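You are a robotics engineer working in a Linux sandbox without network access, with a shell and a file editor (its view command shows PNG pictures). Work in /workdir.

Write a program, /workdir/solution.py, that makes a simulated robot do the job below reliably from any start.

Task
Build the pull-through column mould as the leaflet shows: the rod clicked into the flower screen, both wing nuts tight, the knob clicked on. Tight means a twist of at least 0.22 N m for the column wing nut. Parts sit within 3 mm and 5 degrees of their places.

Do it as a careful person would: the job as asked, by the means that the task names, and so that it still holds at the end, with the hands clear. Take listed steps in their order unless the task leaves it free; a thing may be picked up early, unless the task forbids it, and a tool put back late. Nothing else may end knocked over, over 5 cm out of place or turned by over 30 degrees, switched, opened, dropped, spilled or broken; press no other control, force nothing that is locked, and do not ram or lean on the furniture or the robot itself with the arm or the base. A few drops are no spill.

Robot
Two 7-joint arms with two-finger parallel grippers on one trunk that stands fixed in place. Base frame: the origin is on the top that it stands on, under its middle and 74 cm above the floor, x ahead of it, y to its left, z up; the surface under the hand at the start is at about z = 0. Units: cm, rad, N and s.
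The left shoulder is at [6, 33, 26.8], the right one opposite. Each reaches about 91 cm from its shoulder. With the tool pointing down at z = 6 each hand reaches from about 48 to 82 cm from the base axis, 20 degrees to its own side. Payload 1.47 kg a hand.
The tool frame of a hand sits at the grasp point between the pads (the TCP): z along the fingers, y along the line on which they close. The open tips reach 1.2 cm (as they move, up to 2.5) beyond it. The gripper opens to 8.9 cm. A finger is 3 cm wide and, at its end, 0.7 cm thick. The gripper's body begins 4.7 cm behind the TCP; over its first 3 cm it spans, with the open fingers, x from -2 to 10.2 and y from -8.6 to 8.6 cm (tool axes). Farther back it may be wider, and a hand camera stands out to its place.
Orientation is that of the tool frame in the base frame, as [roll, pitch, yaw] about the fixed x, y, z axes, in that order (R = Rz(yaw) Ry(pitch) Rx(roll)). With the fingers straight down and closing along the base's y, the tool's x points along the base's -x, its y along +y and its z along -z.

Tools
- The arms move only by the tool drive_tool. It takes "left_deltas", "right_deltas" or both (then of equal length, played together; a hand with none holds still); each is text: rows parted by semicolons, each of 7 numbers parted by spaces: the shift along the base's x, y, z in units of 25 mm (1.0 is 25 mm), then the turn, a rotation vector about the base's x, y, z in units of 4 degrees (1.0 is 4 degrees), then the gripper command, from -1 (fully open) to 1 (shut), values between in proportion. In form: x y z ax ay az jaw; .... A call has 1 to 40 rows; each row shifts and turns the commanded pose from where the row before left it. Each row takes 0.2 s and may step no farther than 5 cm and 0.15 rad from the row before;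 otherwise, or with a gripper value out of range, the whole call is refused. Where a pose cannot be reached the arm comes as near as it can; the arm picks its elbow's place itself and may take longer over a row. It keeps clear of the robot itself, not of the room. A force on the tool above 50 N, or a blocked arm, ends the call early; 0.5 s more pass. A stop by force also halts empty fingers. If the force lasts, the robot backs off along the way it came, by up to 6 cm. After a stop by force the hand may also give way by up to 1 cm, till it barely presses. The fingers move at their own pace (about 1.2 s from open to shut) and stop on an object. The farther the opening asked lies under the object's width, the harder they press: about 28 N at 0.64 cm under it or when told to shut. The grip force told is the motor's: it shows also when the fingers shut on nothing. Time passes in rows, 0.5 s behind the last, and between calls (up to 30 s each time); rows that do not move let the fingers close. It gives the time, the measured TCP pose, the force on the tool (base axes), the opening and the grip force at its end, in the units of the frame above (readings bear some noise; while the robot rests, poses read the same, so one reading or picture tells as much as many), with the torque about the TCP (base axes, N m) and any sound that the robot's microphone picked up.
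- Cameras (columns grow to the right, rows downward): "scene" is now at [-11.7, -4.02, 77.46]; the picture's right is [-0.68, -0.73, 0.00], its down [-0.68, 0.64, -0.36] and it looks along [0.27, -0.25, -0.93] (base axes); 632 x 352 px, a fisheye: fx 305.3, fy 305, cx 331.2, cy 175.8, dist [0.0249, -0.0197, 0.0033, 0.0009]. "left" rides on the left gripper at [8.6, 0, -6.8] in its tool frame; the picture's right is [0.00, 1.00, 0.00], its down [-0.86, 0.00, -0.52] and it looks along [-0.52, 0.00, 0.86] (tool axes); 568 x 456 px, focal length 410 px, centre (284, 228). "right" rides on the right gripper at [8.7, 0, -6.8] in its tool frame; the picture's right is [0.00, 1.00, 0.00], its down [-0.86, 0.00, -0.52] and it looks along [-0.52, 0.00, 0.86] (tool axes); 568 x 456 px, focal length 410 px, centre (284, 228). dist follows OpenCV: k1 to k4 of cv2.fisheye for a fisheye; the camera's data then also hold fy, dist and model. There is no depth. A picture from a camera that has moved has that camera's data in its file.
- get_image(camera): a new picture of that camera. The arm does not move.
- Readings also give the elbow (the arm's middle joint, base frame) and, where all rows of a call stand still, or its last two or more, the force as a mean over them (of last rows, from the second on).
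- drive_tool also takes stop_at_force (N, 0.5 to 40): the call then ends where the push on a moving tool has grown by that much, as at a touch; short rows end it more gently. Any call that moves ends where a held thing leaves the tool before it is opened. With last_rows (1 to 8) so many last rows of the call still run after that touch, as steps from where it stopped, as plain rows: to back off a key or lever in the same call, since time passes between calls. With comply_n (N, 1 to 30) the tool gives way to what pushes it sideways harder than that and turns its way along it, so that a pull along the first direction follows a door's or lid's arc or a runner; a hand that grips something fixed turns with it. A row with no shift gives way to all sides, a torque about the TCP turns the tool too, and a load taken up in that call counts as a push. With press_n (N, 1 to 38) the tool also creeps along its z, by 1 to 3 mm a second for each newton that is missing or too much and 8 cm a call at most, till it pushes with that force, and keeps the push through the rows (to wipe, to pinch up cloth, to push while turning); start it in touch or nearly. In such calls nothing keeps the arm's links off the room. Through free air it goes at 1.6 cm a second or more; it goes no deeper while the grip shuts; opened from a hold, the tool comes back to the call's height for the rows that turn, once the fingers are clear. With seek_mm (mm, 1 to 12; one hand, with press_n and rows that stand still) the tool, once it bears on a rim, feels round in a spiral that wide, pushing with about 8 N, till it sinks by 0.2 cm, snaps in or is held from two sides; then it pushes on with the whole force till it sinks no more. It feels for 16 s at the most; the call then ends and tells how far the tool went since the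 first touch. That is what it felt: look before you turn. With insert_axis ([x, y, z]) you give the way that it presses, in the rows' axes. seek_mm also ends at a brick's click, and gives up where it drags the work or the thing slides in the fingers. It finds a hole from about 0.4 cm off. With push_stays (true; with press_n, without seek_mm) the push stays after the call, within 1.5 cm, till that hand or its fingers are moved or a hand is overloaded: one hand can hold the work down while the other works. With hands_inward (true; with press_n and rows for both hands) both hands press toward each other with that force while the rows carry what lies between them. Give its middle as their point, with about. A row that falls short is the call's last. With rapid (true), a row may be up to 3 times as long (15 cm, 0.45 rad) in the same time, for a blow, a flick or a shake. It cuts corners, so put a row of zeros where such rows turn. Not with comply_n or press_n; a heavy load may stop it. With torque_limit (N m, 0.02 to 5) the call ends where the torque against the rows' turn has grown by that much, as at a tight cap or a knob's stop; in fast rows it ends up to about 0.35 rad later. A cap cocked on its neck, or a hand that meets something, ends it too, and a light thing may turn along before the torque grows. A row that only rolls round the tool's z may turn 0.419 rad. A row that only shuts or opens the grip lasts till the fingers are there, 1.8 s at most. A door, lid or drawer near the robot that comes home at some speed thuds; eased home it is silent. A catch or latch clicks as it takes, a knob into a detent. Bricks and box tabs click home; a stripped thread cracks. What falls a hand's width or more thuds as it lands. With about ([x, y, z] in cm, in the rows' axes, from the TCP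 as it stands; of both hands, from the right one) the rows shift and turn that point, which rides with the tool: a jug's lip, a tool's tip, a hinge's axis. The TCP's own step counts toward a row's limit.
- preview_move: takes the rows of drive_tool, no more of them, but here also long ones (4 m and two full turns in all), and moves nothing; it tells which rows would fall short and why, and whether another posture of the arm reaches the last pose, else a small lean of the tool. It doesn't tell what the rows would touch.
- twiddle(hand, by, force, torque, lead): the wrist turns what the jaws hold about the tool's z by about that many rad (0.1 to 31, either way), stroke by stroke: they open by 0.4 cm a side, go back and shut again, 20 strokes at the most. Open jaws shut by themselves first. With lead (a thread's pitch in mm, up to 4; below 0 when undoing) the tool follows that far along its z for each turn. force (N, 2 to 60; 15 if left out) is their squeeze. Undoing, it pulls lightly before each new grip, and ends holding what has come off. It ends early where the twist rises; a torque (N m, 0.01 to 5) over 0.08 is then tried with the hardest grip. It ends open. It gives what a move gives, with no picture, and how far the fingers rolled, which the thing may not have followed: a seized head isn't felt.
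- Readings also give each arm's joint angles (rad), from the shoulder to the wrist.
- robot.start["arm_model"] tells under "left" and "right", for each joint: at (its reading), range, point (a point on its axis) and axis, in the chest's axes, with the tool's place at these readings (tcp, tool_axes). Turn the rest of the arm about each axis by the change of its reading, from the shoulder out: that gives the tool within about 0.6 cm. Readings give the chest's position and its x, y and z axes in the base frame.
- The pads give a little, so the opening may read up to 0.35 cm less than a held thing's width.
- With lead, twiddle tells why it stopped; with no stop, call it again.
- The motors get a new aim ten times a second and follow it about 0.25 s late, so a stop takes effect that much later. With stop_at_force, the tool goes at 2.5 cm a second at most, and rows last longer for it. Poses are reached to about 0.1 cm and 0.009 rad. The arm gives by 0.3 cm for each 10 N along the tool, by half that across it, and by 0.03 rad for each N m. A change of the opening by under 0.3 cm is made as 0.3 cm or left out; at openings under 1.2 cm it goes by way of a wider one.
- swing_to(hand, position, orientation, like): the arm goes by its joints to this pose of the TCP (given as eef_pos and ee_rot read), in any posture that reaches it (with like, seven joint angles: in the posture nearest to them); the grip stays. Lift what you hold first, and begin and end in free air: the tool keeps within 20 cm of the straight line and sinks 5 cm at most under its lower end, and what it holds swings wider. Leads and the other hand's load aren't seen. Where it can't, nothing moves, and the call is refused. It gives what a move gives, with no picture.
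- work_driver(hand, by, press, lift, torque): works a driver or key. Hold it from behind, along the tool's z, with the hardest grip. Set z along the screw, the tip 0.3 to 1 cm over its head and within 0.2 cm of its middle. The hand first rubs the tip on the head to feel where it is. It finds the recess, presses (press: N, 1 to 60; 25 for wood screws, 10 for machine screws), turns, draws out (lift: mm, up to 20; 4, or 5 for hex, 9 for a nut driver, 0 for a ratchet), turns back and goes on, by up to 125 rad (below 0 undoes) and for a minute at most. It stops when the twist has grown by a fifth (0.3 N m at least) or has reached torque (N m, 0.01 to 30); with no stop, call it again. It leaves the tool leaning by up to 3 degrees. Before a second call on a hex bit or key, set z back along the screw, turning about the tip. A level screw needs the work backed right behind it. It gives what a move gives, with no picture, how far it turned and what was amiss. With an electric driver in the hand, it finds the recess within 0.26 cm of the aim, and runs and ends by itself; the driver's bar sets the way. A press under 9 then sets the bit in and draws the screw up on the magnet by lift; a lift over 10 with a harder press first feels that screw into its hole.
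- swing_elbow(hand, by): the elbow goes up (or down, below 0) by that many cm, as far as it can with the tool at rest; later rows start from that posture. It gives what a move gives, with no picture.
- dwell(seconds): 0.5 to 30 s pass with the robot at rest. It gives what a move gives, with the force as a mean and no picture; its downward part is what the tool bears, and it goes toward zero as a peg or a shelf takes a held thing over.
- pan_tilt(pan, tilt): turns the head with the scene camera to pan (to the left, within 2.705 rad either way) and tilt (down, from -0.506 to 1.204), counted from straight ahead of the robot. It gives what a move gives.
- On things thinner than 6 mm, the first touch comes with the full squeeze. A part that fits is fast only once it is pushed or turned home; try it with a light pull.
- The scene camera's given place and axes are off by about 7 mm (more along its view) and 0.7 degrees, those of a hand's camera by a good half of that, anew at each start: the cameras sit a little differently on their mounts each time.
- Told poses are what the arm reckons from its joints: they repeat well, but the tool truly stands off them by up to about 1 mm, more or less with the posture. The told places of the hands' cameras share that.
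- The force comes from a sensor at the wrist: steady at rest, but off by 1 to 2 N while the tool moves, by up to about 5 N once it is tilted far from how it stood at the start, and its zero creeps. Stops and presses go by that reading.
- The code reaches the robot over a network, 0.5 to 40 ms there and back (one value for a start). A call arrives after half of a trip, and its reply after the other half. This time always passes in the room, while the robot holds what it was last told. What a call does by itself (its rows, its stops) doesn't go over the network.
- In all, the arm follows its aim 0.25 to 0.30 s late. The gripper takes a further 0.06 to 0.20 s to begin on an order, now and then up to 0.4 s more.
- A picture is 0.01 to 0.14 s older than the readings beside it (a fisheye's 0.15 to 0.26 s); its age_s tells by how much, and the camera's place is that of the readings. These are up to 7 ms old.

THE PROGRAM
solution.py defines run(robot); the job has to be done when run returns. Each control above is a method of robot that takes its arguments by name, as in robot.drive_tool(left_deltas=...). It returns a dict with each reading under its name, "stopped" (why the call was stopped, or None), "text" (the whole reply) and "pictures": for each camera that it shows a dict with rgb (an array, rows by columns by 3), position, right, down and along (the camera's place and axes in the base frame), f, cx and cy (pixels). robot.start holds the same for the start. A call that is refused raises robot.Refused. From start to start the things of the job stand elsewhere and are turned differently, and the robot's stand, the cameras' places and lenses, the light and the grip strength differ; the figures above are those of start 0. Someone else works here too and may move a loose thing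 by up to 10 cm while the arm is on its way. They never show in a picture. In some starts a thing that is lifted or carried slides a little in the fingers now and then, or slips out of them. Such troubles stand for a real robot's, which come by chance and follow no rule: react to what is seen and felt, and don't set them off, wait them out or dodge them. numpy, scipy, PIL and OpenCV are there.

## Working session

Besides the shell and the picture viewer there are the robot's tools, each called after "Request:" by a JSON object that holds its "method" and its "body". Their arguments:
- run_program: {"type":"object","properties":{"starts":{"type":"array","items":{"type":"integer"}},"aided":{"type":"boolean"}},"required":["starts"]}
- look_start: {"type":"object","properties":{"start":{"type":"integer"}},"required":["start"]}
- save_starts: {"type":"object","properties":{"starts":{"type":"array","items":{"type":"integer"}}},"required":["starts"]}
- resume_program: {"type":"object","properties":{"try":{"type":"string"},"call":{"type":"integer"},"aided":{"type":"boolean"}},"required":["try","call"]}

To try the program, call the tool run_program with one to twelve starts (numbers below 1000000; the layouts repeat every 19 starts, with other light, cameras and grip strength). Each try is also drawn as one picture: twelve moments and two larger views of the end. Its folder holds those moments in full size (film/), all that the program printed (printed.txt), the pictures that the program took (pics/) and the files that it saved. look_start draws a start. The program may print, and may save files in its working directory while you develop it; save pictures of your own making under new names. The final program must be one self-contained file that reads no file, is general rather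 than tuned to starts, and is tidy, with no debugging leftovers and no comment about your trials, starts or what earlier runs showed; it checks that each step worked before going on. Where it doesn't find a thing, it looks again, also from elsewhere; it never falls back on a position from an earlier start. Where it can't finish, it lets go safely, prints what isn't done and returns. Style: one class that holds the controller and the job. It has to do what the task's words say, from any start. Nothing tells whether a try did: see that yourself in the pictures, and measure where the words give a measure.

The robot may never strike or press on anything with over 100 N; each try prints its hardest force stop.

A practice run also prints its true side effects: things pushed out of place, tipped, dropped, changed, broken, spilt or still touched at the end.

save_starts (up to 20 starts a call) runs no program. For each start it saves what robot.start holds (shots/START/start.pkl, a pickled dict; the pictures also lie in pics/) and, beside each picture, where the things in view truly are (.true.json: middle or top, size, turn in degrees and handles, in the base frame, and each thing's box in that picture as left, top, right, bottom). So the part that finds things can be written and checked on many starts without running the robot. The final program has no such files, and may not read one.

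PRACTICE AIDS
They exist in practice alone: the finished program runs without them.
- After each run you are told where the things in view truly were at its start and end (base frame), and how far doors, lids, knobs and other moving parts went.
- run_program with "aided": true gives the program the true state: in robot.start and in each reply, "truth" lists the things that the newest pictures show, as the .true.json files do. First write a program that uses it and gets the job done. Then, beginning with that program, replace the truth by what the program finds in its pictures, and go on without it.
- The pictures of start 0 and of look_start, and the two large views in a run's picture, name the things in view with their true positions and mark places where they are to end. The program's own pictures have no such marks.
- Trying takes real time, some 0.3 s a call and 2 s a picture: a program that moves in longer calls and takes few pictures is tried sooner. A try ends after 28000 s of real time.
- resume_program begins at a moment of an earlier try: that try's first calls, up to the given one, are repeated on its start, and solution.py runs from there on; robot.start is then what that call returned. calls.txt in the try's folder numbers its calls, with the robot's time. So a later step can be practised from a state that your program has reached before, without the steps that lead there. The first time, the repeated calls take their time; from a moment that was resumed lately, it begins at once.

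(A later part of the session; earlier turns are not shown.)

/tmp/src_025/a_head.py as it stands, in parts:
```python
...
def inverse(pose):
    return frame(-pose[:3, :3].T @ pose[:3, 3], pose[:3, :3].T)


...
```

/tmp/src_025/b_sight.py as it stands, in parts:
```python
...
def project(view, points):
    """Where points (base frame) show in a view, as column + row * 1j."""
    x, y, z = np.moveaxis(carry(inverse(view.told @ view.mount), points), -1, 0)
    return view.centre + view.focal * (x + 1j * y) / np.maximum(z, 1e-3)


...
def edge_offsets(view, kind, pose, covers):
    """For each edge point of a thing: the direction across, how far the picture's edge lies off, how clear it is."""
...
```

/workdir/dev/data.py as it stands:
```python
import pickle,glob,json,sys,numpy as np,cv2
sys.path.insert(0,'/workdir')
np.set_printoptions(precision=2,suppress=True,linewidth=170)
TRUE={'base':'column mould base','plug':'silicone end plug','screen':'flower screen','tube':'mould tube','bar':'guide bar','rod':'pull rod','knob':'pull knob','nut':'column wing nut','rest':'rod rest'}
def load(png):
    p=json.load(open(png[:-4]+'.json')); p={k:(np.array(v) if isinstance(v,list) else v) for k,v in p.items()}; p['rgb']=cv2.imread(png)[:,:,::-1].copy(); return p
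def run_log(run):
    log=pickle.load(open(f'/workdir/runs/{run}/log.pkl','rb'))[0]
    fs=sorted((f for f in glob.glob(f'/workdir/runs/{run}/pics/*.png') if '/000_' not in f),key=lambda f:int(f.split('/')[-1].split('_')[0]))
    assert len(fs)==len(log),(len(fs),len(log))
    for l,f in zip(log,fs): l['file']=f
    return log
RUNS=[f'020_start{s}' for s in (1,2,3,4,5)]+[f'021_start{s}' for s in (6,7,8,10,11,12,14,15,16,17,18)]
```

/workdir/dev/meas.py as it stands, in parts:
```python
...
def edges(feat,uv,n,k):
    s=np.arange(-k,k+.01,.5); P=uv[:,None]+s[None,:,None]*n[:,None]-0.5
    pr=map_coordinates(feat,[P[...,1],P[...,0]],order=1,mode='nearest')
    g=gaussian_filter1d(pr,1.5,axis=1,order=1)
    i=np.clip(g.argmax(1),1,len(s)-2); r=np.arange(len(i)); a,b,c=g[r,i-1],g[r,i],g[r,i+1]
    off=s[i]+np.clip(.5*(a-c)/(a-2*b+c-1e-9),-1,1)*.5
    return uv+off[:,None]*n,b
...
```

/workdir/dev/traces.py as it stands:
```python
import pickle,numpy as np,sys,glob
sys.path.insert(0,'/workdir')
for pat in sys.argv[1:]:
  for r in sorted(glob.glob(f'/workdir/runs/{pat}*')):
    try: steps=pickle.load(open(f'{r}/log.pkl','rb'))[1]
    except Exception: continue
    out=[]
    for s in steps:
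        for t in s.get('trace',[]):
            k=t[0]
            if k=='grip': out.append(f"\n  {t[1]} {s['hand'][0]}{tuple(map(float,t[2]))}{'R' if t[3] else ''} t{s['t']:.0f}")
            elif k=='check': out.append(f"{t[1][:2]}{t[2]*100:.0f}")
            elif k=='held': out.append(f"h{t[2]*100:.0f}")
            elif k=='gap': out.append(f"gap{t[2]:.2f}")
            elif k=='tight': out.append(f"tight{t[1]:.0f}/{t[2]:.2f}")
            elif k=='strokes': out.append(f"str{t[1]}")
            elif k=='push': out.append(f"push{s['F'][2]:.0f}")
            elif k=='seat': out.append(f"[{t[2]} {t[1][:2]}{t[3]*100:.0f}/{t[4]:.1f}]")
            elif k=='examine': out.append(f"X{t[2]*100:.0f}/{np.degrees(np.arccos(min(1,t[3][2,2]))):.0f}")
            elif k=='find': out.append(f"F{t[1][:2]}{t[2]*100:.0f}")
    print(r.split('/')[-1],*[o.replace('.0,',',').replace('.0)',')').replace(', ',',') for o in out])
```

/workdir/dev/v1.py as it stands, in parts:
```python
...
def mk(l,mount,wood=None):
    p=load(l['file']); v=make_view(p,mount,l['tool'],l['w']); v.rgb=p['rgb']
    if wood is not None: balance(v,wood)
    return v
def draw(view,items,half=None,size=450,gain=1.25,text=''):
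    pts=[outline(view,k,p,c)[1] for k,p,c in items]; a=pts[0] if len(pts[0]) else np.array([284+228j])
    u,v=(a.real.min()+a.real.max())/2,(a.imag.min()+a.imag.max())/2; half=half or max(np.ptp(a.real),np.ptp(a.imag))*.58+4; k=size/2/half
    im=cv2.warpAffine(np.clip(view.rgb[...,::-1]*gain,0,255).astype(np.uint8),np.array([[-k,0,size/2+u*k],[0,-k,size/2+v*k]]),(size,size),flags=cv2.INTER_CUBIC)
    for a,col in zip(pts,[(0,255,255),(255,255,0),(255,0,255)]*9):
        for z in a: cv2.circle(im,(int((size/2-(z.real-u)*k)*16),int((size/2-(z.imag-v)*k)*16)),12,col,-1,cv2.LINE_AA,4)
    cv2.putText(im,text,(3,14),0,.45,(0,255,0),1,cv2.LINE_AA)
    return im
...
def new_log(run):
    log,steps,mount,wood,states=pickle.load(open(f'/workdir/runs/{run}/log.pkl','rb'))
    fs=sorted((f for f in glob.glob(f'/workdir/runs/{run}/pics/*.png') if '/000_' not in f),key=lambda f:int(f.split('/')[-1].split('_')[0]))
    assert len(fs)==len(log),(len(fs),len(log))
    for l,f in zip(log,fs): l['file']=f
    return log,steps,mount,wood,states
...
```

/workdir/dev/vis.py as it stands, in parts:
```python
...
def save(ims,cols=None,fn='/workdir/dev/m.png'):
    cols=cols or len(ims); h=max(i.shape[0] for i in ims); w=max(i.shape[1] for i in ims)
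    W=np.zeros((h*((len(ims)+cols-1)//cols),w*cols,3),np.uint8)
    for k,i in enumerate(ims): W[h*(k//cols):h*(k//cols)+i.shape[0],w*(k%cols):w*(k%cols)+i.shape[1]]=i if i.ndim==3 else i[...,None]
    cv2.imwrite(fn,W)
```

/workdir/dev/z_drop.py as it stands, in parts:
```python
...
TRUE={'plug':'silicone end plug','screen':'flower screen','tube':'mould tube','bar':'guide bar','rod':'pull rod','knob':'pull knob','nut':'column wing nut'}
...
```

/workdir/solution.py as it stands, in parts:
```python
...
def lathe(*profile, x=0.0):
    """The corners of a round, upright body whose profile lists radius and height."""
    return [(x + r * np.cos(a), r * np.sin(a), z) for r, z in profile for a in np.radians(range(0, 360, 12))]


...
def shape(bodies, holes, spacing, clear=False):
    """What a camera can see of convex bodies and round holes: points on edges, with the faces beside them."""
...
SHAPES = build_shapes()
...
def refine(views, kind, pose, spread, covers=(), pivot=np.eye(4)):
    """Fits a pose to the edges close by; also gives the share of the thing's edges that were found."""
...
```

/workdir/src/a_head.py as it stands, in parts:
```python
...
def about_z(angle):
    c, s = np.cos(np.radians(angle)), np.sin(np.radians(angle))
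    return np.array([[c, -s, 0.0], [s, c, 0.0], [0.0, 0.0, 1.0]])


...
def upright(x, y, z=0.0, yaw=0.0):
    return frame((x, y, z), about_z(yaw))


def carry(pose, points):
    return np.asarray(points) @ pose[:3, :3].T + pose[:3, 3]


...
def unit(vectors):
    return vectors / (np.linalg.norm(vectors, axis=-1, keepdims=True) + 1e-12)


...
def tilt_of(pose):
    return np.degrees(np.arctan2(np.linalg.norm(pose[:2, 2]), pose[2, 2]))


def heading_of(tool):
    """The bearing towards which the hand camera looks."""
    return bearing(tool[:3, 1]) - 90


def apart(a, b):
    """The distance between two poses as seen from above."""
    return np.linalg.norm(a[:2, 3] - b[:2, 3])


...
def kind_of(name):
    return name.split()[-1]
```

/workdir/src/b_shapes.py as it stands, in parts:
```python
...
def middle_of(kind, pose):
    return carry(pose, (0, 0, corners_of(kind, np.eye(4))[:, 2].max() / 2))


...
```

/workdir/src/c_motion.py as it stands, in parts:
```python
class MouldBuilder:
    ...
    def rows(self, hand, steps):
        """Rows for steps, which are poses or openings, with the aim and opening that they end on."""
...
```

Request:
{"method": "run_program", "body": {"starts": [0,1,5,2,7,14], "aided": true}}

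```text
start 0: the program ran to its end; ended at 944 s after 696 calls; force stops 0; side effects: none; picture: runs/027_start0/film.png
truly, at the start (base frame, cm): column mould base middle [38.9, -21.6, 8.5], turned -66.0 degrees; silicone end plug middle [14.7, -19.4, 1.0], turned 129.0 degrees; flower screen middle [24.1, -10.0, 1.1], turned 160.0 degrees; mould tube middle [38.2, 9.7, 6.0], turned -138.0 degrees; guide bar middle [39.7, -39.1, 0.6], turned -5.0 degrees; pull rod middle [38.5, -3.7, 9.0], turned -62.0 degrees; pull knob middle [50.2, -24.6, 1.4], turned -151.0 degrees; column wing nut middle [19.4, -32.5, 1.0], turned -132.0 degrees; rod rest middle [38.5, -3.7, 1.8], turned -62.0 degrees; letter i block middle [29.8, 16.5, 1.2], turned -90.0 degrees; column mould leaflet middle [63.2, -25.2, 13.3], turned -90.0 degrees; letter k block middle [23.3, 16.5, 1.2], turned 90.0 degrees; letter e block middle [29.8, 22.0, 1.2], turned -90.0 degrees; letter o block middle [23.3, 22.0, 1.2], turned -90.0 degrees
truly, at the end (base frame, cm): column mould base middle [38.9, -21.6, 8.5], turned -66.0 degrees; silicone end plug middle [39.0, -21.7, 2.6], turned 60.0 degrees; flower screen middle [38.9, -21.6, 4.3], turned -18.0 degrees; mould tube middle [38.5, 9.7, 6.0], turned -137.0 degrees; guide bar middle [39.7, -39.1, 0.6], turned -5.0 degrees; pull rod middle [38.3, -21.7, 12.5], turned 8.0 degrees; pull knob middle [50.2, -24.6, 1.4], turned -151.0 degrees; column wing nut middle [28.5, -40.4, 1.0], turned -168.0 degrees; column wing nut middle [19.4, -32.5, 1.0], turned -132.0 degrees; rod rest middle [38.5, -3.8, 1.8], turned -62.0 degrees; letter i block middle [29.8, 16.5, 1.2], turned -90.0 degrees; blender stand base middle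 [36.8, 94.8, 1.5], turned -90.0 degrees
HEARD thud 139.4
Trying again: tip plug.
Trying again: tip screen.
Trying again: tip rod.
Trying again: the rod is not seen on its seat.
Trying again: no hand can take the rod where it is.
Stopped: no hand can take the rod where it is. Not done: rod, tube, bar, first nut, second nut, knob.
done 2 1071

start 1: the program ran to its end; ended at 3190 s after 2236 calls; force stops 0; side effects: none; picture: runs/027_start1/film.png
truly, at the start (base frame, cm): column mould base middle [36.6, -22.2, 8.5], turned -94.0 degrees; silicone end plug middle [12.0, -19.5, 1.0], turned 147.0 degrees; flower screen middle [48.6, -20.4, 1.1], turned -41.0 degrees; mould tube middle [31.7, 10.9, 6.0], turned 99.0 degrees; guide bar middle [47.1, -43.4, 0.6], turned 178.0 degrees; pull rod middle [33.2, -3.1, 9.0], turned -92.0 degrees; pull knob middle [47.6, -13.2, 1.4], turned -4.0 degrees; column wing nut middle [26.7, -36.3, 1.0], turned -150.0 degrees; column mould leaflet middle [65.1, -14.3, 13.3], turned -90.0 degrees; rod rest middle [33.2, -3.1, 1.8], turned -92.0 degrees; letter k block middle [23.3, 16.5, 1.2], turned 90.0 degrees; letter e block middle [29.8, 22.0, 1.2], turned -90.0 degrees; letter o block middle [23.3, 22.0, 1.2], turned -90.0 degrees; soap stamp leaflet middle [56.7, 33.5, 13.3], turned -90.0 degrees
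truly, at the end (base frame, cm): column mould base middle [36.6, -22.2, 8.5], turned -94.0 degrees; silicone end plug middle [36.6, -22.2, 2.4], turned 143.0 degrees; flower screen middle [36.6, -22.2, 4.2], turned -105.0 degrees; mould tube middle [36.6, -22.2, 7.8], turned -144.0 degrees; guide bar middle [36.6, -22.2, 14.4], turned -94.0 degrees; pull rod middle [36.6, -22.2, 12.3], turned -48.0 degrees; pull knob middle [21.2, 1.2, 1.4], turned 159.0 degrees; column wing nut middle [36.2, -28.1, 16.0], turned -29.0 degrees; column wing nut middle [37.0, -16.2, 16.0], turned -17.0 degrees; rod rest middle [33.2, -3.1, 1.8], turned -92.0 degrees; letter k block middle [23.3, 16.5, 1.2], turned 90.0 degrees; letter i block middle [29.8, 16.5, 1.2], turned -90.0 degrees; letter o block middle [23.3, 22.0, 1.2], turned -90.0 degrees; letter e block middle [29.8, 22.0, 1.2], turned -90.0 degrees; blender stand base middle [36.8, 94.7, 1.5], turned -90.0 degrees
Trying again: tip rod.
Trying again: tip tube.
Trying again: tip bar.
Trying again: tip first nut.
Trying again: tip second nut.
Trying again: tip knob.
Trying again: could not get hold of the knob.
Trying again: could not get hold of the knob.
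Stopped: could not get hold of the knob. Not done: knob.
done 7 3946

start 5: the program ran to its end; ended at 1773 s after 1256 calls; force stops 0; side effects: none; picture: runs/027_start5/film.png
truly, at the start (base frame, cm): column mould base middle [39.9, -26.8, 8.5], turned 3.0 degrees; silicone end plug middle [22.5, 0.1, 1.0], turned 57.0 degrees; flower screen middle [39.7, -14.7, 1.1], turned 140.0 degrees; mould tube middle [40.8, 9.3, 6.0], turned 36.0 degrees; guide bar middle [17.0, -16.7, 0.6], turned 141.0 degrees; pull rod middle [37.8, -0.5, 9.0], turned -76.0 degrees; pull knob middle [44.0, -37.4, 1.4], turned -139.0 degrees; column wing nut middle [50.3, -11.8, 1.0], turned 150.0 degrees; column wing nut middle [32.8, -38.9, 1.0], turned 23.0 degrees; rod rest middle [37.8, -0.5, 1.8], turned -76.0 degrees; column mould leaflet middle [64.9, -22.1, 13.3], turned -90.0 degrees; letter k block middle [23.3, 21.5, 1.2], turned 90.0 degrees; letter e block middle [29.8, 27.0, 1.2], turned -90.0 degrees
truly, at the end (base frame, cm): column mould base middle [39.8, -26.9, 8.5], turned 3.0 degrees; silicone end plug middle [39.8, -26.9, 2.4], turned 43.0 degrees; flower screen middle [39.8, -26.9, 4.2], turned 174.0 degrees; mould tube middle [39.8, -26.9, 7.8], turned -124.0 degrees; guide bar middle [39.9, -26.9, 14.4], turned -178.0 degrees; pull rod middle [39.8, -26.9, 12.3], turned 47.0 degrees; pull knob middle [39.8, -26.9, 20.8], turned 168.0 degrees; column wing nut middle [33.8, -27.1, 16.0], turned -23.0 degrees; column wing nut middle [45.8, -26.6, 16.0], turned 132.0 degrees; column mould leaflet middle [64.9, -22.1, 13.3], turned -90.0 degrees; holder arm middle [35.3, 78.3, 0.7], turned -180.0 degrees; kaolin dose jar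 middle [36.3, 66.5, 2.8], turned -90.0 degrees
HEARD thud 109.4
Trying again: tip plug.
Trying again: tip screen.
Trying again: tip rod.
Trying again: tip tube.
Trying again: tip bar.
Trying again: tip first nut.
Trying again: the right hand did not get to [35.3 -8.7  5.6].
Trying again: tip knob.
done 8 2232

start 2: the program ran to its end; ended at 3466 s after 2395 calls; force stops 0; side effects: none; picture: runs/027_start2/film.png
truly, at the start (base frame, cm): column mould base middle [32.0, -8.8, 8.5], turned 126.0 degrees; silicone end plug middle [39.7, 21.3, 1.0], turned 64.0 degrees; flower screen middle [32.3, 5.3, 1.1], turned -157.0 degrees; mould tube middle [30.5, 16.0, 6.0], turned 14.0 degrees; guide bar middle [15.6, -24.4, 0.6], turned -175.0 degrees; pull rod middle [45.2, -3.9, 9.0], turned -100.0 degrees; pull knob middle [36.1, -22.7, 1.4], turned -157.0 degrees; column wing nut middle [46.9, -13.2, 1.0], turned 148.0 degrees; column wing nut middle [14.7, -6.0, 1.0], turned -23.0 degrees; column mould leaflet middle [64.5, -12.1, 13.3], turned -92.0 degrees; rod rest middle [45.2, -3.9, 1.8], turned -100.0 degrees; letter i block middle [29.8, 26.5, 1.2], turned -90.0 degrees
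truly, at the end (base frame, cm): column mould base middle [32.0, -8.8, 8.5], turned 126.0 degrees; silicone end plug middle [32.1, -8.8, 2.4], turned 138.0 degrees; flower screen middle [32.1, -8.8, 4.2], turned 178.0 degrees; mould tube middle [32.1, -8.8, 7.8], turned 123.0 degrees; guide bar middle [32.1, -8.8, 14.4], turned 126.0 degrees; pull rod middle [32.1, -8.8, 12.3], turned 78.0 degrees; pull knob middle [25.4, -31.0, 1.4], turned 34.0 degrees; column wing nut middle [35.5, -13.7, 16.0], turned -9.0 degrees; column wing nut middle [28.5, -3.9, 16.0], turned 25.0 degrees; holder arm middle [35.3, 83.3, 0.7], turned -180.0 degrees; kaolin dose jar middle [36.3, 71.5, 2.8], turned -90.0 degrees
HEARD thud 104.5
Trying again: tip plug.
Trying again: tip rod.
Trying again: tip tube.
Trying again: tip bar.
Trying again: tip first nut.
Trying again: tip second nut.
Trying again: tip knob.
Trying again: could not get hold of the knob.
Trying again: could not get hold of the knob.
Stopped: could not get hold of the knob. Not done: knob.
done 7 4268

start 7: the program ran to its end; ended at 1809 s after 1299 calls; force stops 0; side effects: none; picture: runs/027_start7/film.png
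truly, at the start (base frame, cm): column mould base middle [40.3, -19.6, 8.5], turned 38.0 degrees; silicone end plug middle [16.4, -7.9, 1.0], turned 84.0 degrees; flower screen middle [43.9, 7.5, 1.1], turned -50.0 degrees; mould tube middle [34.5, -2.4, 6.0], turned -20.0 degrees; guide bar middle [24.1, -38.1, 0.6], turned -31.0 degrees; pull rod middle [42.6, -5.6, 9.0], turned -91.0 degrees; pull knob middle [34.1, -33.4, 1.4], turned 84.0 degrees; column wing nut middle [45.6, -34.8, 1.0], turned 149.0 degrees; rod rest middle [42.6, -5.6, 1.8], turned -91.0 degrees; column mould leaflet middle [64.3, -17.9, 13.3], turned -90.0 degrees; letter i block middle [29.8, 16.5, 1.2], turned -90.0 degrees; letter k block middle [23.3, 16.5, 1.2], turned 90.0 degrees; letter e block middle [29.8, 22.0, 1.2], turned -90.0 degrees; letter o block middle [23.3, 22.0, 1.2], turned -90.0 degrees; soap stamp leaflet middle [56.7, 33.5, 13.3], turned -90.0 degrees
truly, at the end (base frame, cm): column mould base middle [40.3, -19.6, 8.5], turned 38.0 degrees; silicone end plug middle [40.3, -19.6, 2.4], turned 92.0 degrees; flower screen middle [40.3, -19.6, 4.2], turned -46.0 degrees; mould tube middle [40.3, -19.6, 7.8], turned -169.0 degrees; guide bar middle [40.3, -19.7, 14.4], turned 38.0 degrees; pull rod middle [40.3, -19.6, 12.3], turned -30.0 degrees; pull knob middle [40.3, -19.6, 20.8], turned 69.0 degrees; column wing nut middle [35.6, -23.3, 16.0], turned -17.0 degrees; column wing nut middle [45.0, -15.9, 16.0], turned 160.0 degrees; column mould leaflet middle [64.3, -17.9, 13.3], turned -90.0 degrees; rod rest middle [42.6, -5.7, 1.8], turned -91.0 degrees; blender stand base middle [36.8, 94.7, 1.5], turned -90.0 degrees
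HEARD thud 156.7
Trying again: tip screen.
Trying again: tip rod.
Trying again: no hand can take the rod where it is.
Trying again: tip tube.
Trying again: tip bar.
Trying again: tip first nut.
Trying again: tip second nut.
Trying again: tip knob.
done 8 2222

start 14: the program ran to its end; ended at 571 s after 396 calls; force stops 2, the hardest at 55 N; side effects: none; picture: runs/027_start14/film.png
truly, at the start (base frame, cm): column mould base middle [16.7, -8.4, 8.5], turned -153.0 degrees; silicone end plug middle [19.2, 9.8, 1.0], turned 56.0 degrees; flower screen middle [34.6, 12.4, 1.1], turned -66.0 degrees; mould tube middle [35.1, -0.2, 6.0], turned -136.0 degrees; guide bar middle [20.6, -23.3, 0.6], turned 176.0 degrees; pull rod middle [44.2, -3.9, 9.0], turned -78.0 degrees; pull knob middle [39.2, -14.2, 1.4], turned 18.0 degrees; column wing nut middle [42.4, -20.1, 1.0], turned 47.0 degrees; column wing nut middle [24.4, -32.3, 1.0], turned 49.0 degrees; rod rest middle [44.2, -3.9, 1.8], turned -78.0 degrees; column mould leaflet middle [59.7, -15.1, 13.3], turned -89.0 degrees; letter e block middle [24.8, 27.0, 1.2], turned -90.0 degrees; soap stamp leaflet middle [51.7, 38.5, 13.3], turned -90.0 degrees; letter k block middle [18.3, 21.5, 1.2], turned 90.0 degrees
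truly, at the end (base frame, cm): column mould base middle [16.7, -8.4, 8.5], turned -153.0 degrees; silicone end plug middle [16.8, -8.3, 2.6], turned -22.0 degrees; flower screen middle [16.8, -8.3, 4.3], turned -130.0 degrees; mould tube middle [35.1, -0.2, 6.0], turned -136.0 degrees; guide bar middle [20.6, -23.3, 0.6], turned 176.0 degrees; pull rod middle [43.9, -3.8, 9.0], turned 13.0 degrees; pull knob middle [39.2, -14.2, 1.4], turned 18.0 degrees; column wing nut middle [42.4, -20.1, 1.0], turned 47.0 degrees; column wing nut middle [24.4, -32.3, 1.0], turned 49.0 degrees; column mould leaflet middle [59.7, -15.1, 13.3], turned -89.0 degrees
Trying again: tip rod.
Trying again: the rod is nowhere to be seen.
Trying again: the left hand did not get to [64.   0.3 42.5].
Stopped: the left hand did not get to [69.5 13.1 42.5]. Not done: rod, tube, bar, first nut, second nut, knob.
done 2 621
```

```bash
cd /workdir; cp -r src /tmp/src_027; python3 dev/traces.py 027_start0 027_start14 027_start5 027_start7 | cut -c1-230;  python3 dev/traces.py 027_start1/ 027_start2 | grep -E "knob|start" | cut -c1-130 | awk 'NR<8 || (NR>34 && NR<40)'
```

```text
027_start0 Fba64 Fpl67 Fsc61 Fkn52 Fba62 Fre48 Ftu39 Ffi32 Fse30 [neg pl21/0.5] 
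  plug l(0,0) t112 pl79 pl75 Fpl19 Fpl0 Fpl0 Fpl14 Fpl8 Fpl5 Fpl31 X71/118 
  plug r(-140,0,0.45)R t238 pl32 pl34 gap-0.07 Fpl67 X77/0 
  plug r(0,0) t306 pl70 pl71 h43 h74 ba78 h58 ba84 gap0.10 pl68 [pos pl54/0.1] [neg sc44/0.0] 
  screen r(0,0) t367 sc77 sc77 Fsc68 X78/131 
  screen r(-120,0,1.5)R t431 sc76 sc48 gap0.02 Fsc61 X77/0 
  screen r(0,0) t507 sc2 Fsc63 X78/0 
  screen r(0,0) t551 sc79 sc75 h62 h71 ba83 h65 ba81 gap0.14 sc62 [pos sc78/0.1] [neg ro6/0.1] 
  rod r(0,0) t608 re70 ro80 re72 ro84 ro15 Fro39 X54/90 Fre55 
  rod r(90,6,0.24)R t679 ro55 ro56 gap0.02 ro72 
  rod r(0,0) t724 re66 ro81 re71 ro84 h78 h77 ba80 h74 ba81 gap0.10 ro15 ro8 ro4 Fro10 ro30 ro0 Fro19 X13/178 ro21 ro7 Fro13 ro9 ro4 Fro19 X41/90 Fre54 ro5 Fro9 ro0 Fro22 X5/90 ro6 Fro15 ro2 Fro23 X43/90 Fre54
027_start14 Fba69 Fpl71 Fsc63 Fkn48 Fba60 Fre45 Ftu34 Ffi38 Fse30 [neg pl17/0.5] 
  plug r(0,0) t80 pl72 pl71 h55 h53 ba82 h64 ba87 gap0.09 pl62 [pos pl65/0.2] [neg sc38/0.1] 
  screen r(0,0) t135 sc80 sc78 h71 h74 ba85 h71 ba88 gap0.09 sc66 [pos sc77/0.2] [neg ro6/0.1] 
  rod r(0,0) t190 re67 ro80 re73 ro85 ro5 Fro39 X53/90 Fre55 
  rod r(-90,6,0.24)R t265 ro45 ro55 gap-0.21 ro18 Fro14 ro0 Fro23 X32/95 ro0 Fro9 ro23 Fro17 X25/103 ro19 Fro21 X10/176 ro8 ro18 Fro25 X31/90 ro35 Fro22 X25/90
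027_start5 Fba59 Fpl69 Fsc62 Fkn56 Fba62 Fre47 Ftu42 Ffi33 Fse29 [neg pl24/0.5] 
  plug r(0,0) t81 pl76 pl76 Fpl72 X80/0 
  plug r(0,0) t148 pl75 pl80 h57 h59 ba76 h56 ba79 gap-0.05 pl49 [pos pl62/0.2] [neg sc46/0.1] 
  screen r(0,0) t204 sc79 sc80 Fsc55 X76/131 
  screen l(-90,0,0.68)R t313 sc69 sc59 gap-0.12 Fsc64 X80/0 
  screen l(0,0) t385 sc1 Fsc61 X79/0 
  screen l(0,0) t430 sc88 sc81 h75 h80 ba83 h72 ba87 gap0.21 sc55 [pos sc74/0.1] [neg ro8/0.1] 
  rod l(-10,0) t490 re64 ro84 re67 ro62 ro10 Fro39 X55/90 Fre56 
  rod r(90,6,0.24)R t568 ro49 ro41 gap-0.56 ro73 
  rod r(0,0) t618 re73 ro83 re76 ro86 h54 h60 ba82 h66 ba82 gap0.08 ro79 [pos ro62/0.1] push14 [neg tu15/0.5] 
  tube r(-25,0) t684 tu55 tu53 Ftu40 X45/90 
  tube r(-50,3,1.5)R t739 tu39 tu45 gap-0.03 Ftu30 X54/0 
  tube r(-25,0) t823 tu58 tu56 h59 h62 ba58 h63 ba53 gap0.04 tu77 [pos tu72/0.1] [neg ba18/0.1] 
  bar r(-18,0) t879 ba80 ba75 Fba68 X71/7 
  bar r(-10,-3) t939 ba76 ba71 h42 h41 ba78 h39 ba75 gap0.26 gap0.17 ba82 [pos ba72/0.0] [neg fi14/0.1] 
  first nut r(0,0) t996 fi65 fi73 Ffi34 X54/0 
  first nut r(0,0) t1063 fi66 Ffi38 X56/0 
  first nut r(0,0) t1122 fi55 fi76 h58 h56 ba71 h66 ba70 gap0.02 fi64 [pos fi37/0.0] fi62 str12 fi63 tight55/0.37 fi54 [neg se18/0.3] 
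  second nut r(0,0) t1346 se61 se81 gap0.03 se63 Fse44 X55/0 
  second nut r(0,0) t1436 se61 se67 h68 h67 ba67 h66 ba65 gap0.05 se65 [pos se41/0.0] se68 str12 se73 tight56/0.37 se58 [neg kn3/0.1] 
  knob r(0,0) t1645 kn77 kn67 Fkn66 X90/0 
  knob r(0,0) t1707 kn83 kn71 h59 h59 ba72 h60 ba75 gap0.04 kn74 [pos kn84/0.0] push15
027_start7 Fba67 Fpl71 Fsc67 Fkn59 Fba64 Fre41 Ftu37 Ffi35 Fse35 [neg pl28/0.5] 
  plug r(0,0) t78 pl81 pl77 h58 h61 ba79 h66 ba81 gap0.09 pl59 [pos pl66/0.1] [neg sc47/0.0] 
  screen r(0,0) t130 sc80 sc77 Fsc66 X84/0 
  screen r(0,0) t197 sc80 sc79 h78 h76 ba83 h75 ba88 gap0.08 sc72 [pos sc80/0.1] [neg ro5/0.1] 
  rod r(0,0) t248 re72 ro80 re76 ro86 ro2 Fro40 X36/90 Fre56 ro5 Fro21 X26/86 ro0 Fro25 X18/90 ro8 Fro20 X31/94 ro3 Fro27 X44/90 Fre57 
  rod r(-90,6,0.24)R t525 ro26 ro65 gap0.26 ro71 
  rod r(0,0) t573 re72 ro81 re76 ro86 h78 h75 ba85 h77 ba86 gap-0.01 ro80 [pos ro69/0.1] push14 [neg tu8/0.1] 
  tube r(-25,0) t640 tu57 tu52 Ftu47 X51/90 
  tube r(-50,3,1.5)R t699 tu44 tu39 gap-0.04 Ftu41 X50/0 
  tube r(-25,0) t773 tu60 tu54 h59 h58 ba62 h61 ba61 gap0.02 tu75 [pos tu76/0.0] [neg ba12/0.1] 
  bar r(18,0) t830 ba80 ba72 Fba74 X70/0 
  bar r(-18,0) t901 ba82 ba77 h66 h64 ba71 h64 ba69 gap0.04 ba84 [pos ba79/0.0] [neg fi12/0.1] 
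  first nut r(10,0) t961 fi61 fi61 Ffi18 X64/90 
  first nut r(-100,0,0.33)R t1034 fi51 fi58 gap0.05 Ffi44 X58/0 
  first nut r(0,0) t1114 fi67 fi73 h68 h70 ba74 h68 ba70 gap-0.00 fi65 [pos fi48/0.1] fi67 str12 fi68 tight57/0.35 fi58 [neg se17/0.4] 
  second nut r(0,0) t1332 se62 se78 Fse42 X59/0 
  second nut r(0,0) t1397 se65 se78 h73 h63 ba65 h64 ba63 gap0.03 se68 [pos se43/0.1] se66 str12 se71 tight56/0.35 se62 [neg kn10/0.4] 
  knob r(0,0) t1608 kn72 kn69 Fkn37 X57/88 
  knob r(-50,0,0.9)R t1671 kn69 kn31 gap0.04 Fkn65 X92/0 
  knob r(0,0) t1744 kn76 kn68 h64 h64 ba73 h64 ba69 gap-0.01 kn75 [pos kn89/0.0] push16
027_start2 Fba71 Fpl75 Fsc68 Fkn58 Fba59 Fre52 Ftu38 Ffi36 Fse33 [neg pl24/0.5] 
  knob r(0,0) t1454 kn75 kn66 Fkn56 X68/0 
  knob r(0,0) t1518 kn46 kn36 Fkn61 X68/0 
  knob r(0,0) t1578 kn45 kn28 Fkn59 X71/0 
  knob r(0,0) t1639 kn44 kn31 Fkn64 X69/0 
  knob r(0,0) t1699 kn42 kn34 Fkn62 X73/0 
  knob r(0,0) t1760 kn46 kn31 Fkn61 X70/0 
```

```bash
cd /workdir/dev
cat > t27.py <<'E'
from v1 import *
for r in sorted(glob.glob('/workdir/runs/02[257]*')):
    log,steps=pickle.load(open(f'{r}/log.pkl','rb'))[:2]
    out=''
    for i,s in enumerate(steps):
        for t in s.get('trace',[]):
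            if t[0]=='gap' and t[1]=='plug' and s['tool'][2,3]>4 and tilt_of(s['tool'])>160:
                g=lambda s,k:[o for o in s['truth'] if o['name']==TRUE[k]][0]
                b=np.array(g(s,'base')['centre'])
                out+=f" gap {t[2]:.2f} F{s['F']} "+' '.join(f"{np.subtract(g(x,'plug')['centre'],(*b[:2],2.4))}{g(x,'plug')['tilt']}" for x in (steps[i-1],s,steps[i+2]))
    print(r[-11:],'grip',max(s['g'] for s in steps),out)
log,steps=pickle.load(open(f'/workdir/runs/027_start2/log.pkl','rb'))[:2]
print([o for o in steps[-5]['truth'] if 'knob' in o['name']])
for run,t0,t1 in(('027_start14',285,312),('027_start7',300,330)):
  log,steps=pickle.load(open(f'/workdir/runs/{run}/log.pkl','rb'))[:2]; last=None
  for s in steps:
    x=[(o['centre'],o['tilt']) for o in s['truth'] if 'rod' in o['name']]+[(t[0],round(t[2],2),middle_of('rod',t[3]),t[3][:3,2]) for t in s.get('trace',[]) if t[0] in('examine','check') and t[1]=='rod']
    if t0<s['t']<t1 and str(x)!=last: print(s['t'],s['tool'][:3,3],s['w'],x); last=str(x)
log,steps=pickle.load(open(f'/workdir/runs/027_start14/log.pkl','rb'))[:2]
for s in steps:
    if s['stopped'] and s['t']>400: print(s['t'],s['tool'][:3,3],s['F'],s['stopped'][:90])
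E
python3 t27.py | sed 's/np.float64//g; s/array//g'
```

```text
022_start10 grip 28.5  gap 0.06 F[-0.5, -0.4, 0.0] [0.  0.1 1.1]1 [0.1 0.1 0.2]1 [0.  0.  0.2]2
022_start11 grip 28.3  gap 0.03 F[-0.2, 0.3, -0.5] [0.1 0.1 1. ]0 [0.1 0.1 0.1]1 [0.1 0.1 0. ]0
022_start13 grip 28.5  gap 0.09 F[-0.4, -0.3, -0.4] [0.1 0.1 1.2]0 [0.1 0.  0.2]1 [0.1 0.  0.2]3
022_start16 grip 25.8  gap 0.11 F[-0.1, 0.1, -0.3] [ 0.2 -0.1  1.2]1 [ 0.2 -0.1  0.3]3 [ 0.2 -0.1  0.2]3
022_start17 grip 28.6  gap 0.03 F[-0.2, 0.7, 0.3] [ 0.  -0.1  1.2]1 [0.  0.  0.2]1 [0.  0.  0.2]2
/022_start4 grip 23.6  gap -0.02 F[0.1, -0.6, 0.7] [-0.1  0.   1.1]0 [-0.1  0.   0.1]2 [-0.1  0.   0.1]2
/022_start8 grip 26.8 
/022_start9 grip 28.6  gap -0.09 F[-0.2, -0.3, 0.0] [0.1 0.1 1.3]3 [0.1 0.1 0.2]3 [0.1 0.1 0.2]3
/025_start0 grip 29.0  gap -0.13 F[0.3, 0.8, 0.9] [ 0.  -0.1  1.1]0 [ 0.  -0.1  0. ]0 [ 0.  -0.1  0. ]0
/025_start1 grip 28.7  gap 0.06 F[-0.2, 0.1, -0.1] [0.  0.  1.1]0 [0.  0.  0.2]2 [0.  0.  0.2]2
025_start12 grip 28.7  gap 0.04 F[0.6, -0.2, -1.0] [0.1 0.1 1.1]0 [0.1 0.1 0.2]2 [0.1 0.  0.2]3
/025_start5 grip 28.9  gap -0.08 F[-0.2, -0.5, 0.6] [ 0.  -0.1  1.2]1 [0. 0. 0.]0 [0. 0. 0.]0
/027_start0 grip 28.7  gap 0.10 F[-0.4, 0.3, -0.7] [ 0.1 -0.2  1.2]1 [ 0.1 -0.2  0.3]3 [ 0.2 -0.2  0.2]4
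/027_start1 grip 29.0  gap -0.02 F[-0.3, 0.3, 0.1] [0.  0.  1.2]0 [0.  0.  0.2]2 [0.  0.  0.2]2
027_start14 grip 28.4  gap 0.09 F[-0.3, -0.1, 0.0] [0.2 0.  1.1]0 [0.1 0.1 0.2]2 [0.1 0.1 0.2]3
/027_start2 grip 28.7  gap 0.08 F[0.2, 0.6, -0.2] [0.1 0.  1.2]1 [0.1 0.  0.2]2 [0.1 0.  0.2]2
/027_start5 grip 28.5  gap -0.05 F[0.4, -0.3, -0.1] [0.1 0.  1.4]8 [0.1 0.1 0.4]6 [0.1 0.1 0.2]4
/027_start7 grip 23.9  gap 0.09 F[0.1, -0.1, -0.4] [0.1 0.1 1.2]0 [0.1 0.1 0.2]2 [0.  0.  0.2]2
[{'name': 'pull knob', 'centre': [25.4, -31.0, 1.4], 'size': [2.7, 2.7, 2.8], 'yaw': 34.0, 'tilt': 180, 'foot_top_z': [0.0, 2.8]}]
285.5 [ 31.78 -19.79   7.06] 0.8 [([33.8, -26.3, 4.9], 90), ([44.2, -3.9, 1.8], 0)]
290.7 [39.82 -9.49 29.36] 0.8 [([37.7, -9.3, 22.6], 35), ([44.2, -3.9, 1.8], 0)]
292.5 [39.95 -9.51 29.36] 0.8 [([37.8, -9.3, 22.5], 35), ([44.2, -3.9, 1.8], 0)]
295.7 [43.71 -1.94 21.01] 0.8 [([44.3, -4.0, 14.2], 0), ([44.2, -3.9, 1.8], 0)]
296.7 [43.68 -1.91 19.85] 0.8 [([44.2, -4.0, 13.0], 0), ([44.2, -3.9, 1.8], 0)]
297.5 [43.68 -1.92 19.86] 0.8 [([44.2, -4.0, 13.1], 0), ([44.2, -3.9, 1.8], 0)]
298.3 [43.71 -1.85 19.78] 0.8 [([44.3, -3.9, 12.9], 0), ([44.2, -3.9, 1.8], 0)]
303.4 [43.74 -1.81 15.82] 0.8 [([44.3, -3.9, 9.0], 0), ([44.2, -3.9, 1.8], 0)]
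304.8 [43.74 -1.82 15.81] 1.96 [([44.0, -3.9, 9.0], 2), ([44.2, -3.9, 1.8], 0)]
305.9 [43.2   0.06 15.77] 1.96 [([43.9, -3.8, 9.0], 3), ([44.2, -3.9, 1.8], 0)]
300.4 [55.22 -0.96 28.07] 8.87 [([19.1, -13.0, 0.4], 90), ([42.6, -5.6, 1.8], 0)]
307.3 [55.24 -0.96 30.97] 8.87 [([19.1, -13.0, 0.4], 90), ([42.6, -5.6, 1.8], 0), ('examine', (0.36), ([55.02, -1.3 ,  0.39]), ([ 0., -1.,  0.]))]
313.7 [48.61 -9.32 42.47] 8.87 [([19.1, -13.0, 0.4], 90), ([42.6, -5.6, 1.8], 0)]
320.7 [59.45  1.85 42.52] 8.87 [([19.1, -13.0, 0.4], 90)]
323.7 [50.58 12.59 42.5 ] 8.87 [([19.1, -13.0, 0.4], 90), ('check', (0.05), ([42.77, -5.72,  9.  ]), ([0., 0., 1.]))]
327.3 [ 55.58 -48.9   38.05] 8.87 [([19.1, -13.0, 0.4], 90)]
566.8 [63.38  0.62 43.64] [0.8, -0.4, -0.1] stopped in row 20 (left hand): the force on the tool passed its limit at 55 N (the reading
570.5 [64.88  2.19 42.49] [-0.3, -0.1, -0.9] stopped in row 4 (left hand): the force on the tool passed its limit at 55 N (the readings
```

```bash
cd /workdir/dev && cat > t28.py <<'E'
from v1 import *
E={}
for r in sorted(sum((glob.glob(f'/workdir/runs/{a}*') for a in sys.argv[1:]),[])):
    log,steps=pickle.load(open(f'{r}/log.pkl','rb'))[:2]; seen=set()
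    for i,s in enumerate(steps):
        for t in s.get('trace',[]):
            l=[l for l in log if l['step']<i][-1] if t[0]=='gap' else None
            if l and l['load'] and t[1] not in seen and apart(s['tool'],l['poses']['base'])<7 and tilt_of(s['tool'])>140:
                seen.add(t[1]); k=kind_of(t[1]); a=steps[i-1]
                g=lambda k:min([o for o in a['truth'] if o['name']==TRUE[k]],key=lambda o:np.linalg.norm(o['centre']-a['tool'][:3,3]),default=None)
                B,o=g('base'),g(k)
                if not(B and o): continue
                tb=[x for x in steps[l['step']]['trace'] if x[0]=='check'][0][3]; th=[x for x in steps[l['step']]['trace'] if x[0]=='held'][0][3]
                if abs(tb[2,3])>.05: continue
                mid=middle_of(k,a['tool']@inverse(l['tool'])@th); R=about_z(heading_of(a['tool']))
                c=np.array(o['centre']); b=np.array([*B['centre'][:2],0]); 
                seat=min((b+about_z(B['yaw'])@(x,0,0) for x in((-6,6) if k=='nut' else (0,))),key=lambda p:np.linalg.norm(p-c))
                E.setdefault(k,[]).append([*((c-seat)@R)[:2],*((mid-c)@R),*((tb[:3,3]-b)@R)[:2]])
print('true offset (ahead,left) | held est-true xyz | base est-true')
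for k,e in E.items(): print(k,len(e),np.mean(e,0),np.std(e,0))
E
python3 t28.py 022 025 027
```

```text
true offset (ahead,left) | held est-true xyz | base est-true
plug 17 [-0.1   0.01  0.11 -0.   -0.33  0.01  0.  ] [0.07 0.06 0.04 0.05 0.07 0.05 0.06]
screen 17 [-0.03  0.02  0.02  0.02 -0.07 -0.02  0.01] [0.08 0.05 0.05 0.04 0.02 0.04 0.05]
rod 14 [ 0.05  0.01 -0.    0.03 -0.02  0.02  0.04] [0.09 0.06 0.07 0.07 0.05 0.06 0.06]
tube 11 [-0.01  0.01 -0.02  0.01 -0.02 -0.02  0.02] [0.06 0.07 0.05 0.06 0.04 0.06 0.06]
bar 11 [ 0.01  0.08 -0.02  0.01  0.01  0.    0.08] [0.06 0.05 0.05 0.07 0.03 0.05 0.04]
nut 19 [ 0.04  0.01 -0.04  0.03 -0.01 -0.01  0.04] [0.09 0.06 0.05 0.06 0.05 0.07 0.05]
knob 8 [ 0.03  0.03 -0.05  0.03 -0.04 -0.02  0.04] [0.06 0.05 0.04 0.04 0.05 0.03 0.07]
```

```bash
cd /workdir/dev && cat > t29.py <<'E'
from v1 import *
kind=sys.argv[1]; rows={}; ims=[]
for r in sorted(glob.glob('/workdir/runs/02[257]*')):
    log,steps,mount,wood,states=new_log(r.split('/')[-1])
    for l in log:
        c=[o for o in l['truth'] if o['name']==TRUE[kind] and o['tilt']==0 and np.linalg.norm(o['centre']-l['tool'][:3,3])<7]
        if not c: continue
        o=c[0]; T=upright(*o['centre'][:2],o['foot_top_z'][0],o['yaw']); v=mk(l,mount[l['hand']],wood[l['hand']])
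        P,ac,off,cl=edge_offsets(v,kind,T,v.covers); loc=carry(inverse(T),P)
        Jr=((project(v,P+.01*unit((P-T[:3,3])*(1,1,0)))-project(v,P))/ac).real*100; Jz=((project(v,P+(0,0,.01))-project(v,P))/ac).real*100
        for p,a,b,f,w in zip(loc,Jr,Jz,off,cl): rows.setdefault((round(np.hypot(*p[:2]),1),round(p[2],2)),[]).append((a,b,f,w))
        if l['load'] and len(ims)<2: ims.append(draw(v,[(kind,T,v.covers)],size=600))
for k,a in sorted(rows.items()):
    a=np.array(a)
    if len(a)>150:
        w=a[:,3]; x=np.linalg.lstsq(a[:,:2]*w[:,None],a[:,2]*w,rcond=None)[0]; print(k,len(a),'dr,dz',x.round(3).tolist(),'clarity',w.mean().round(2),'J',np.abs(a[:,:2]).mean(0))
save(ims)
E
python3 t29.py plug | sed 's/np.float64//g'
```

```text
((2.3), (1.68)) 8955 dr,dz [-0.014, 0.0] clarity 0.7 J [28.58 15.93]
((2.5), (1.08)) 858 dr,dz [-0.006, 0.021] clarity 0.6 J [30.29  4.47]
((3.1), (0.0)) 4570 dr,dz [-0.023, 0.016] clarity 0.75 J [30.52 10.16]
((3.1), (0.33)) 7286 dr,dz [0.006, -0.005] clarity 0.8 J [29.5  10.27]
```

View /workdir/dev/m.png

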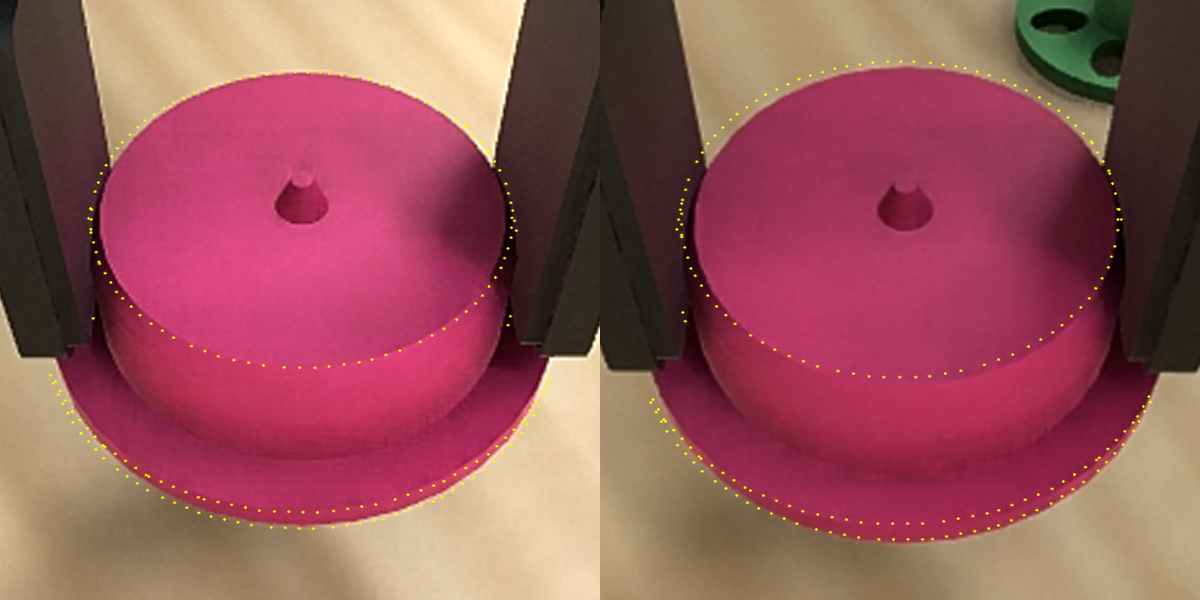

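```bash
cd /workdir/dev && cat > t30.py <<'E'
from v1 import *
import solution
V=[]
for r in sorted(glob.glob('/workdir/runs/02[257]*')):
    log,steps,mount,wood,states=new_log(r.split('/')[-1]); n=0
    for l in log:
        c=[o for o in l['truth'] if o['name']==TRUE['plug'] and o['tilt']<2 and np.linalg.norm(o['centre']-l['tool'][:3,3])<3]
        if c and n<3:
            n+=1; o=c[0]; v=mk(l,mount[l['hand']]); del v.rgb,v.tones; v.edges=v.edges.astype(np.complex64); V.append((v,upright(*o['centre'][:2],0 if not l['load'] else o['centre'][2]-1.025,heading_of(l['tool']))))
print(len(V))
def ev(rb,rf,zf,rs,rt,zt):
    solution.SHAPES['plug']=shape([lathe((rb,0),(rf,zf)),lathe((rs,.3),(rs,1.08),(rt,zt))],[],.15); E=[]
    for v,T in V:
        p,s=refine([v],'plug',T,(.3,.3,.3,0,0,0)); p,s=refine([v],'plug',p,(.3,.3,.3,0,0,0)); P,ac,off,cl=edge_offsets(v,'plug',p,v.covers)
        E.append([*(inverse(T)@p)[:3,3],s,np.sqrt(np.sum(cl*np.minimum(off**2,2))/cl.sum())])
    print((rb,rf,zf,rs,rt,zt),np.mean(E,0).round(3).tolist(),np.std(E,0)[:3])
ev(3.1,3.1,.33,2.47,2.28,1.68)
ev(3.05,3.1,.33,2.45,2.25,1.7)
ev(3.05,3.07,.36,2.45,2.25,1.7)
ev(3.07,3.07,.4,2.45,2.25,1.7)
ev(3.05,3.05,.4,2.45,2.25,1.7)
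ev(3.07,3.07,.33,2.45,2.25,1.7)
ev(3.07,3.07,.33,2.45,2.25,1.67)
ev(3.07,3.07,.3,2.42,2.25,1.7)
E
python3 t30.py
```

```text
53
(3.1, 3.1, 0.33, 2.47, 2.28, 1.68) [0.094, 0.004, -0.11, 0.689, 0.801] [0.08 0.06 0.09]
(3.05, 3.1, 0.33, 2.45, 2.25, 1.7) [0.043, 0.004, -0.07, 0.714, 0.797] [0.07 0.06 0.09]
(3.05, 3.07, 0.36, 2.45, 2.25, 1.7) [0.013, 0.005, -0.05, 0.72, 0.774] [0.09 0.06 0.1 ]
(3.07, 3.07, 0.4, 2.45, 2.25, 1.7) [0.017, 0.006, -0.056, 0.655, 0.809] [0.11 0.06 0.12]
(3.05, 3.05, 0.4, 2.45, 2.25, 1.7) [-0.016, 0.003, -0.027, 0.651, 0.824] [0.1  0.06 0.11]
(3.07, 3.07, 0.33, 2.45, 2.25, 1.7) [0.037, 0.006, -0.071, 0.695, 0.836] [0.09 0.06 0.11]
(3.07, 3.07, 0.33, 2.45, 2.25, 1.67) [0.019, 0.006, -0.029, 0.699, 0.798] [0.09 0.06 0.11]
(3.07, 3.07, 0.3, 2.42, 2.25, 1.7) [0.045, 0.005, -0.072, 0.654, 0.843] [0.08 0.06 0.09]
```

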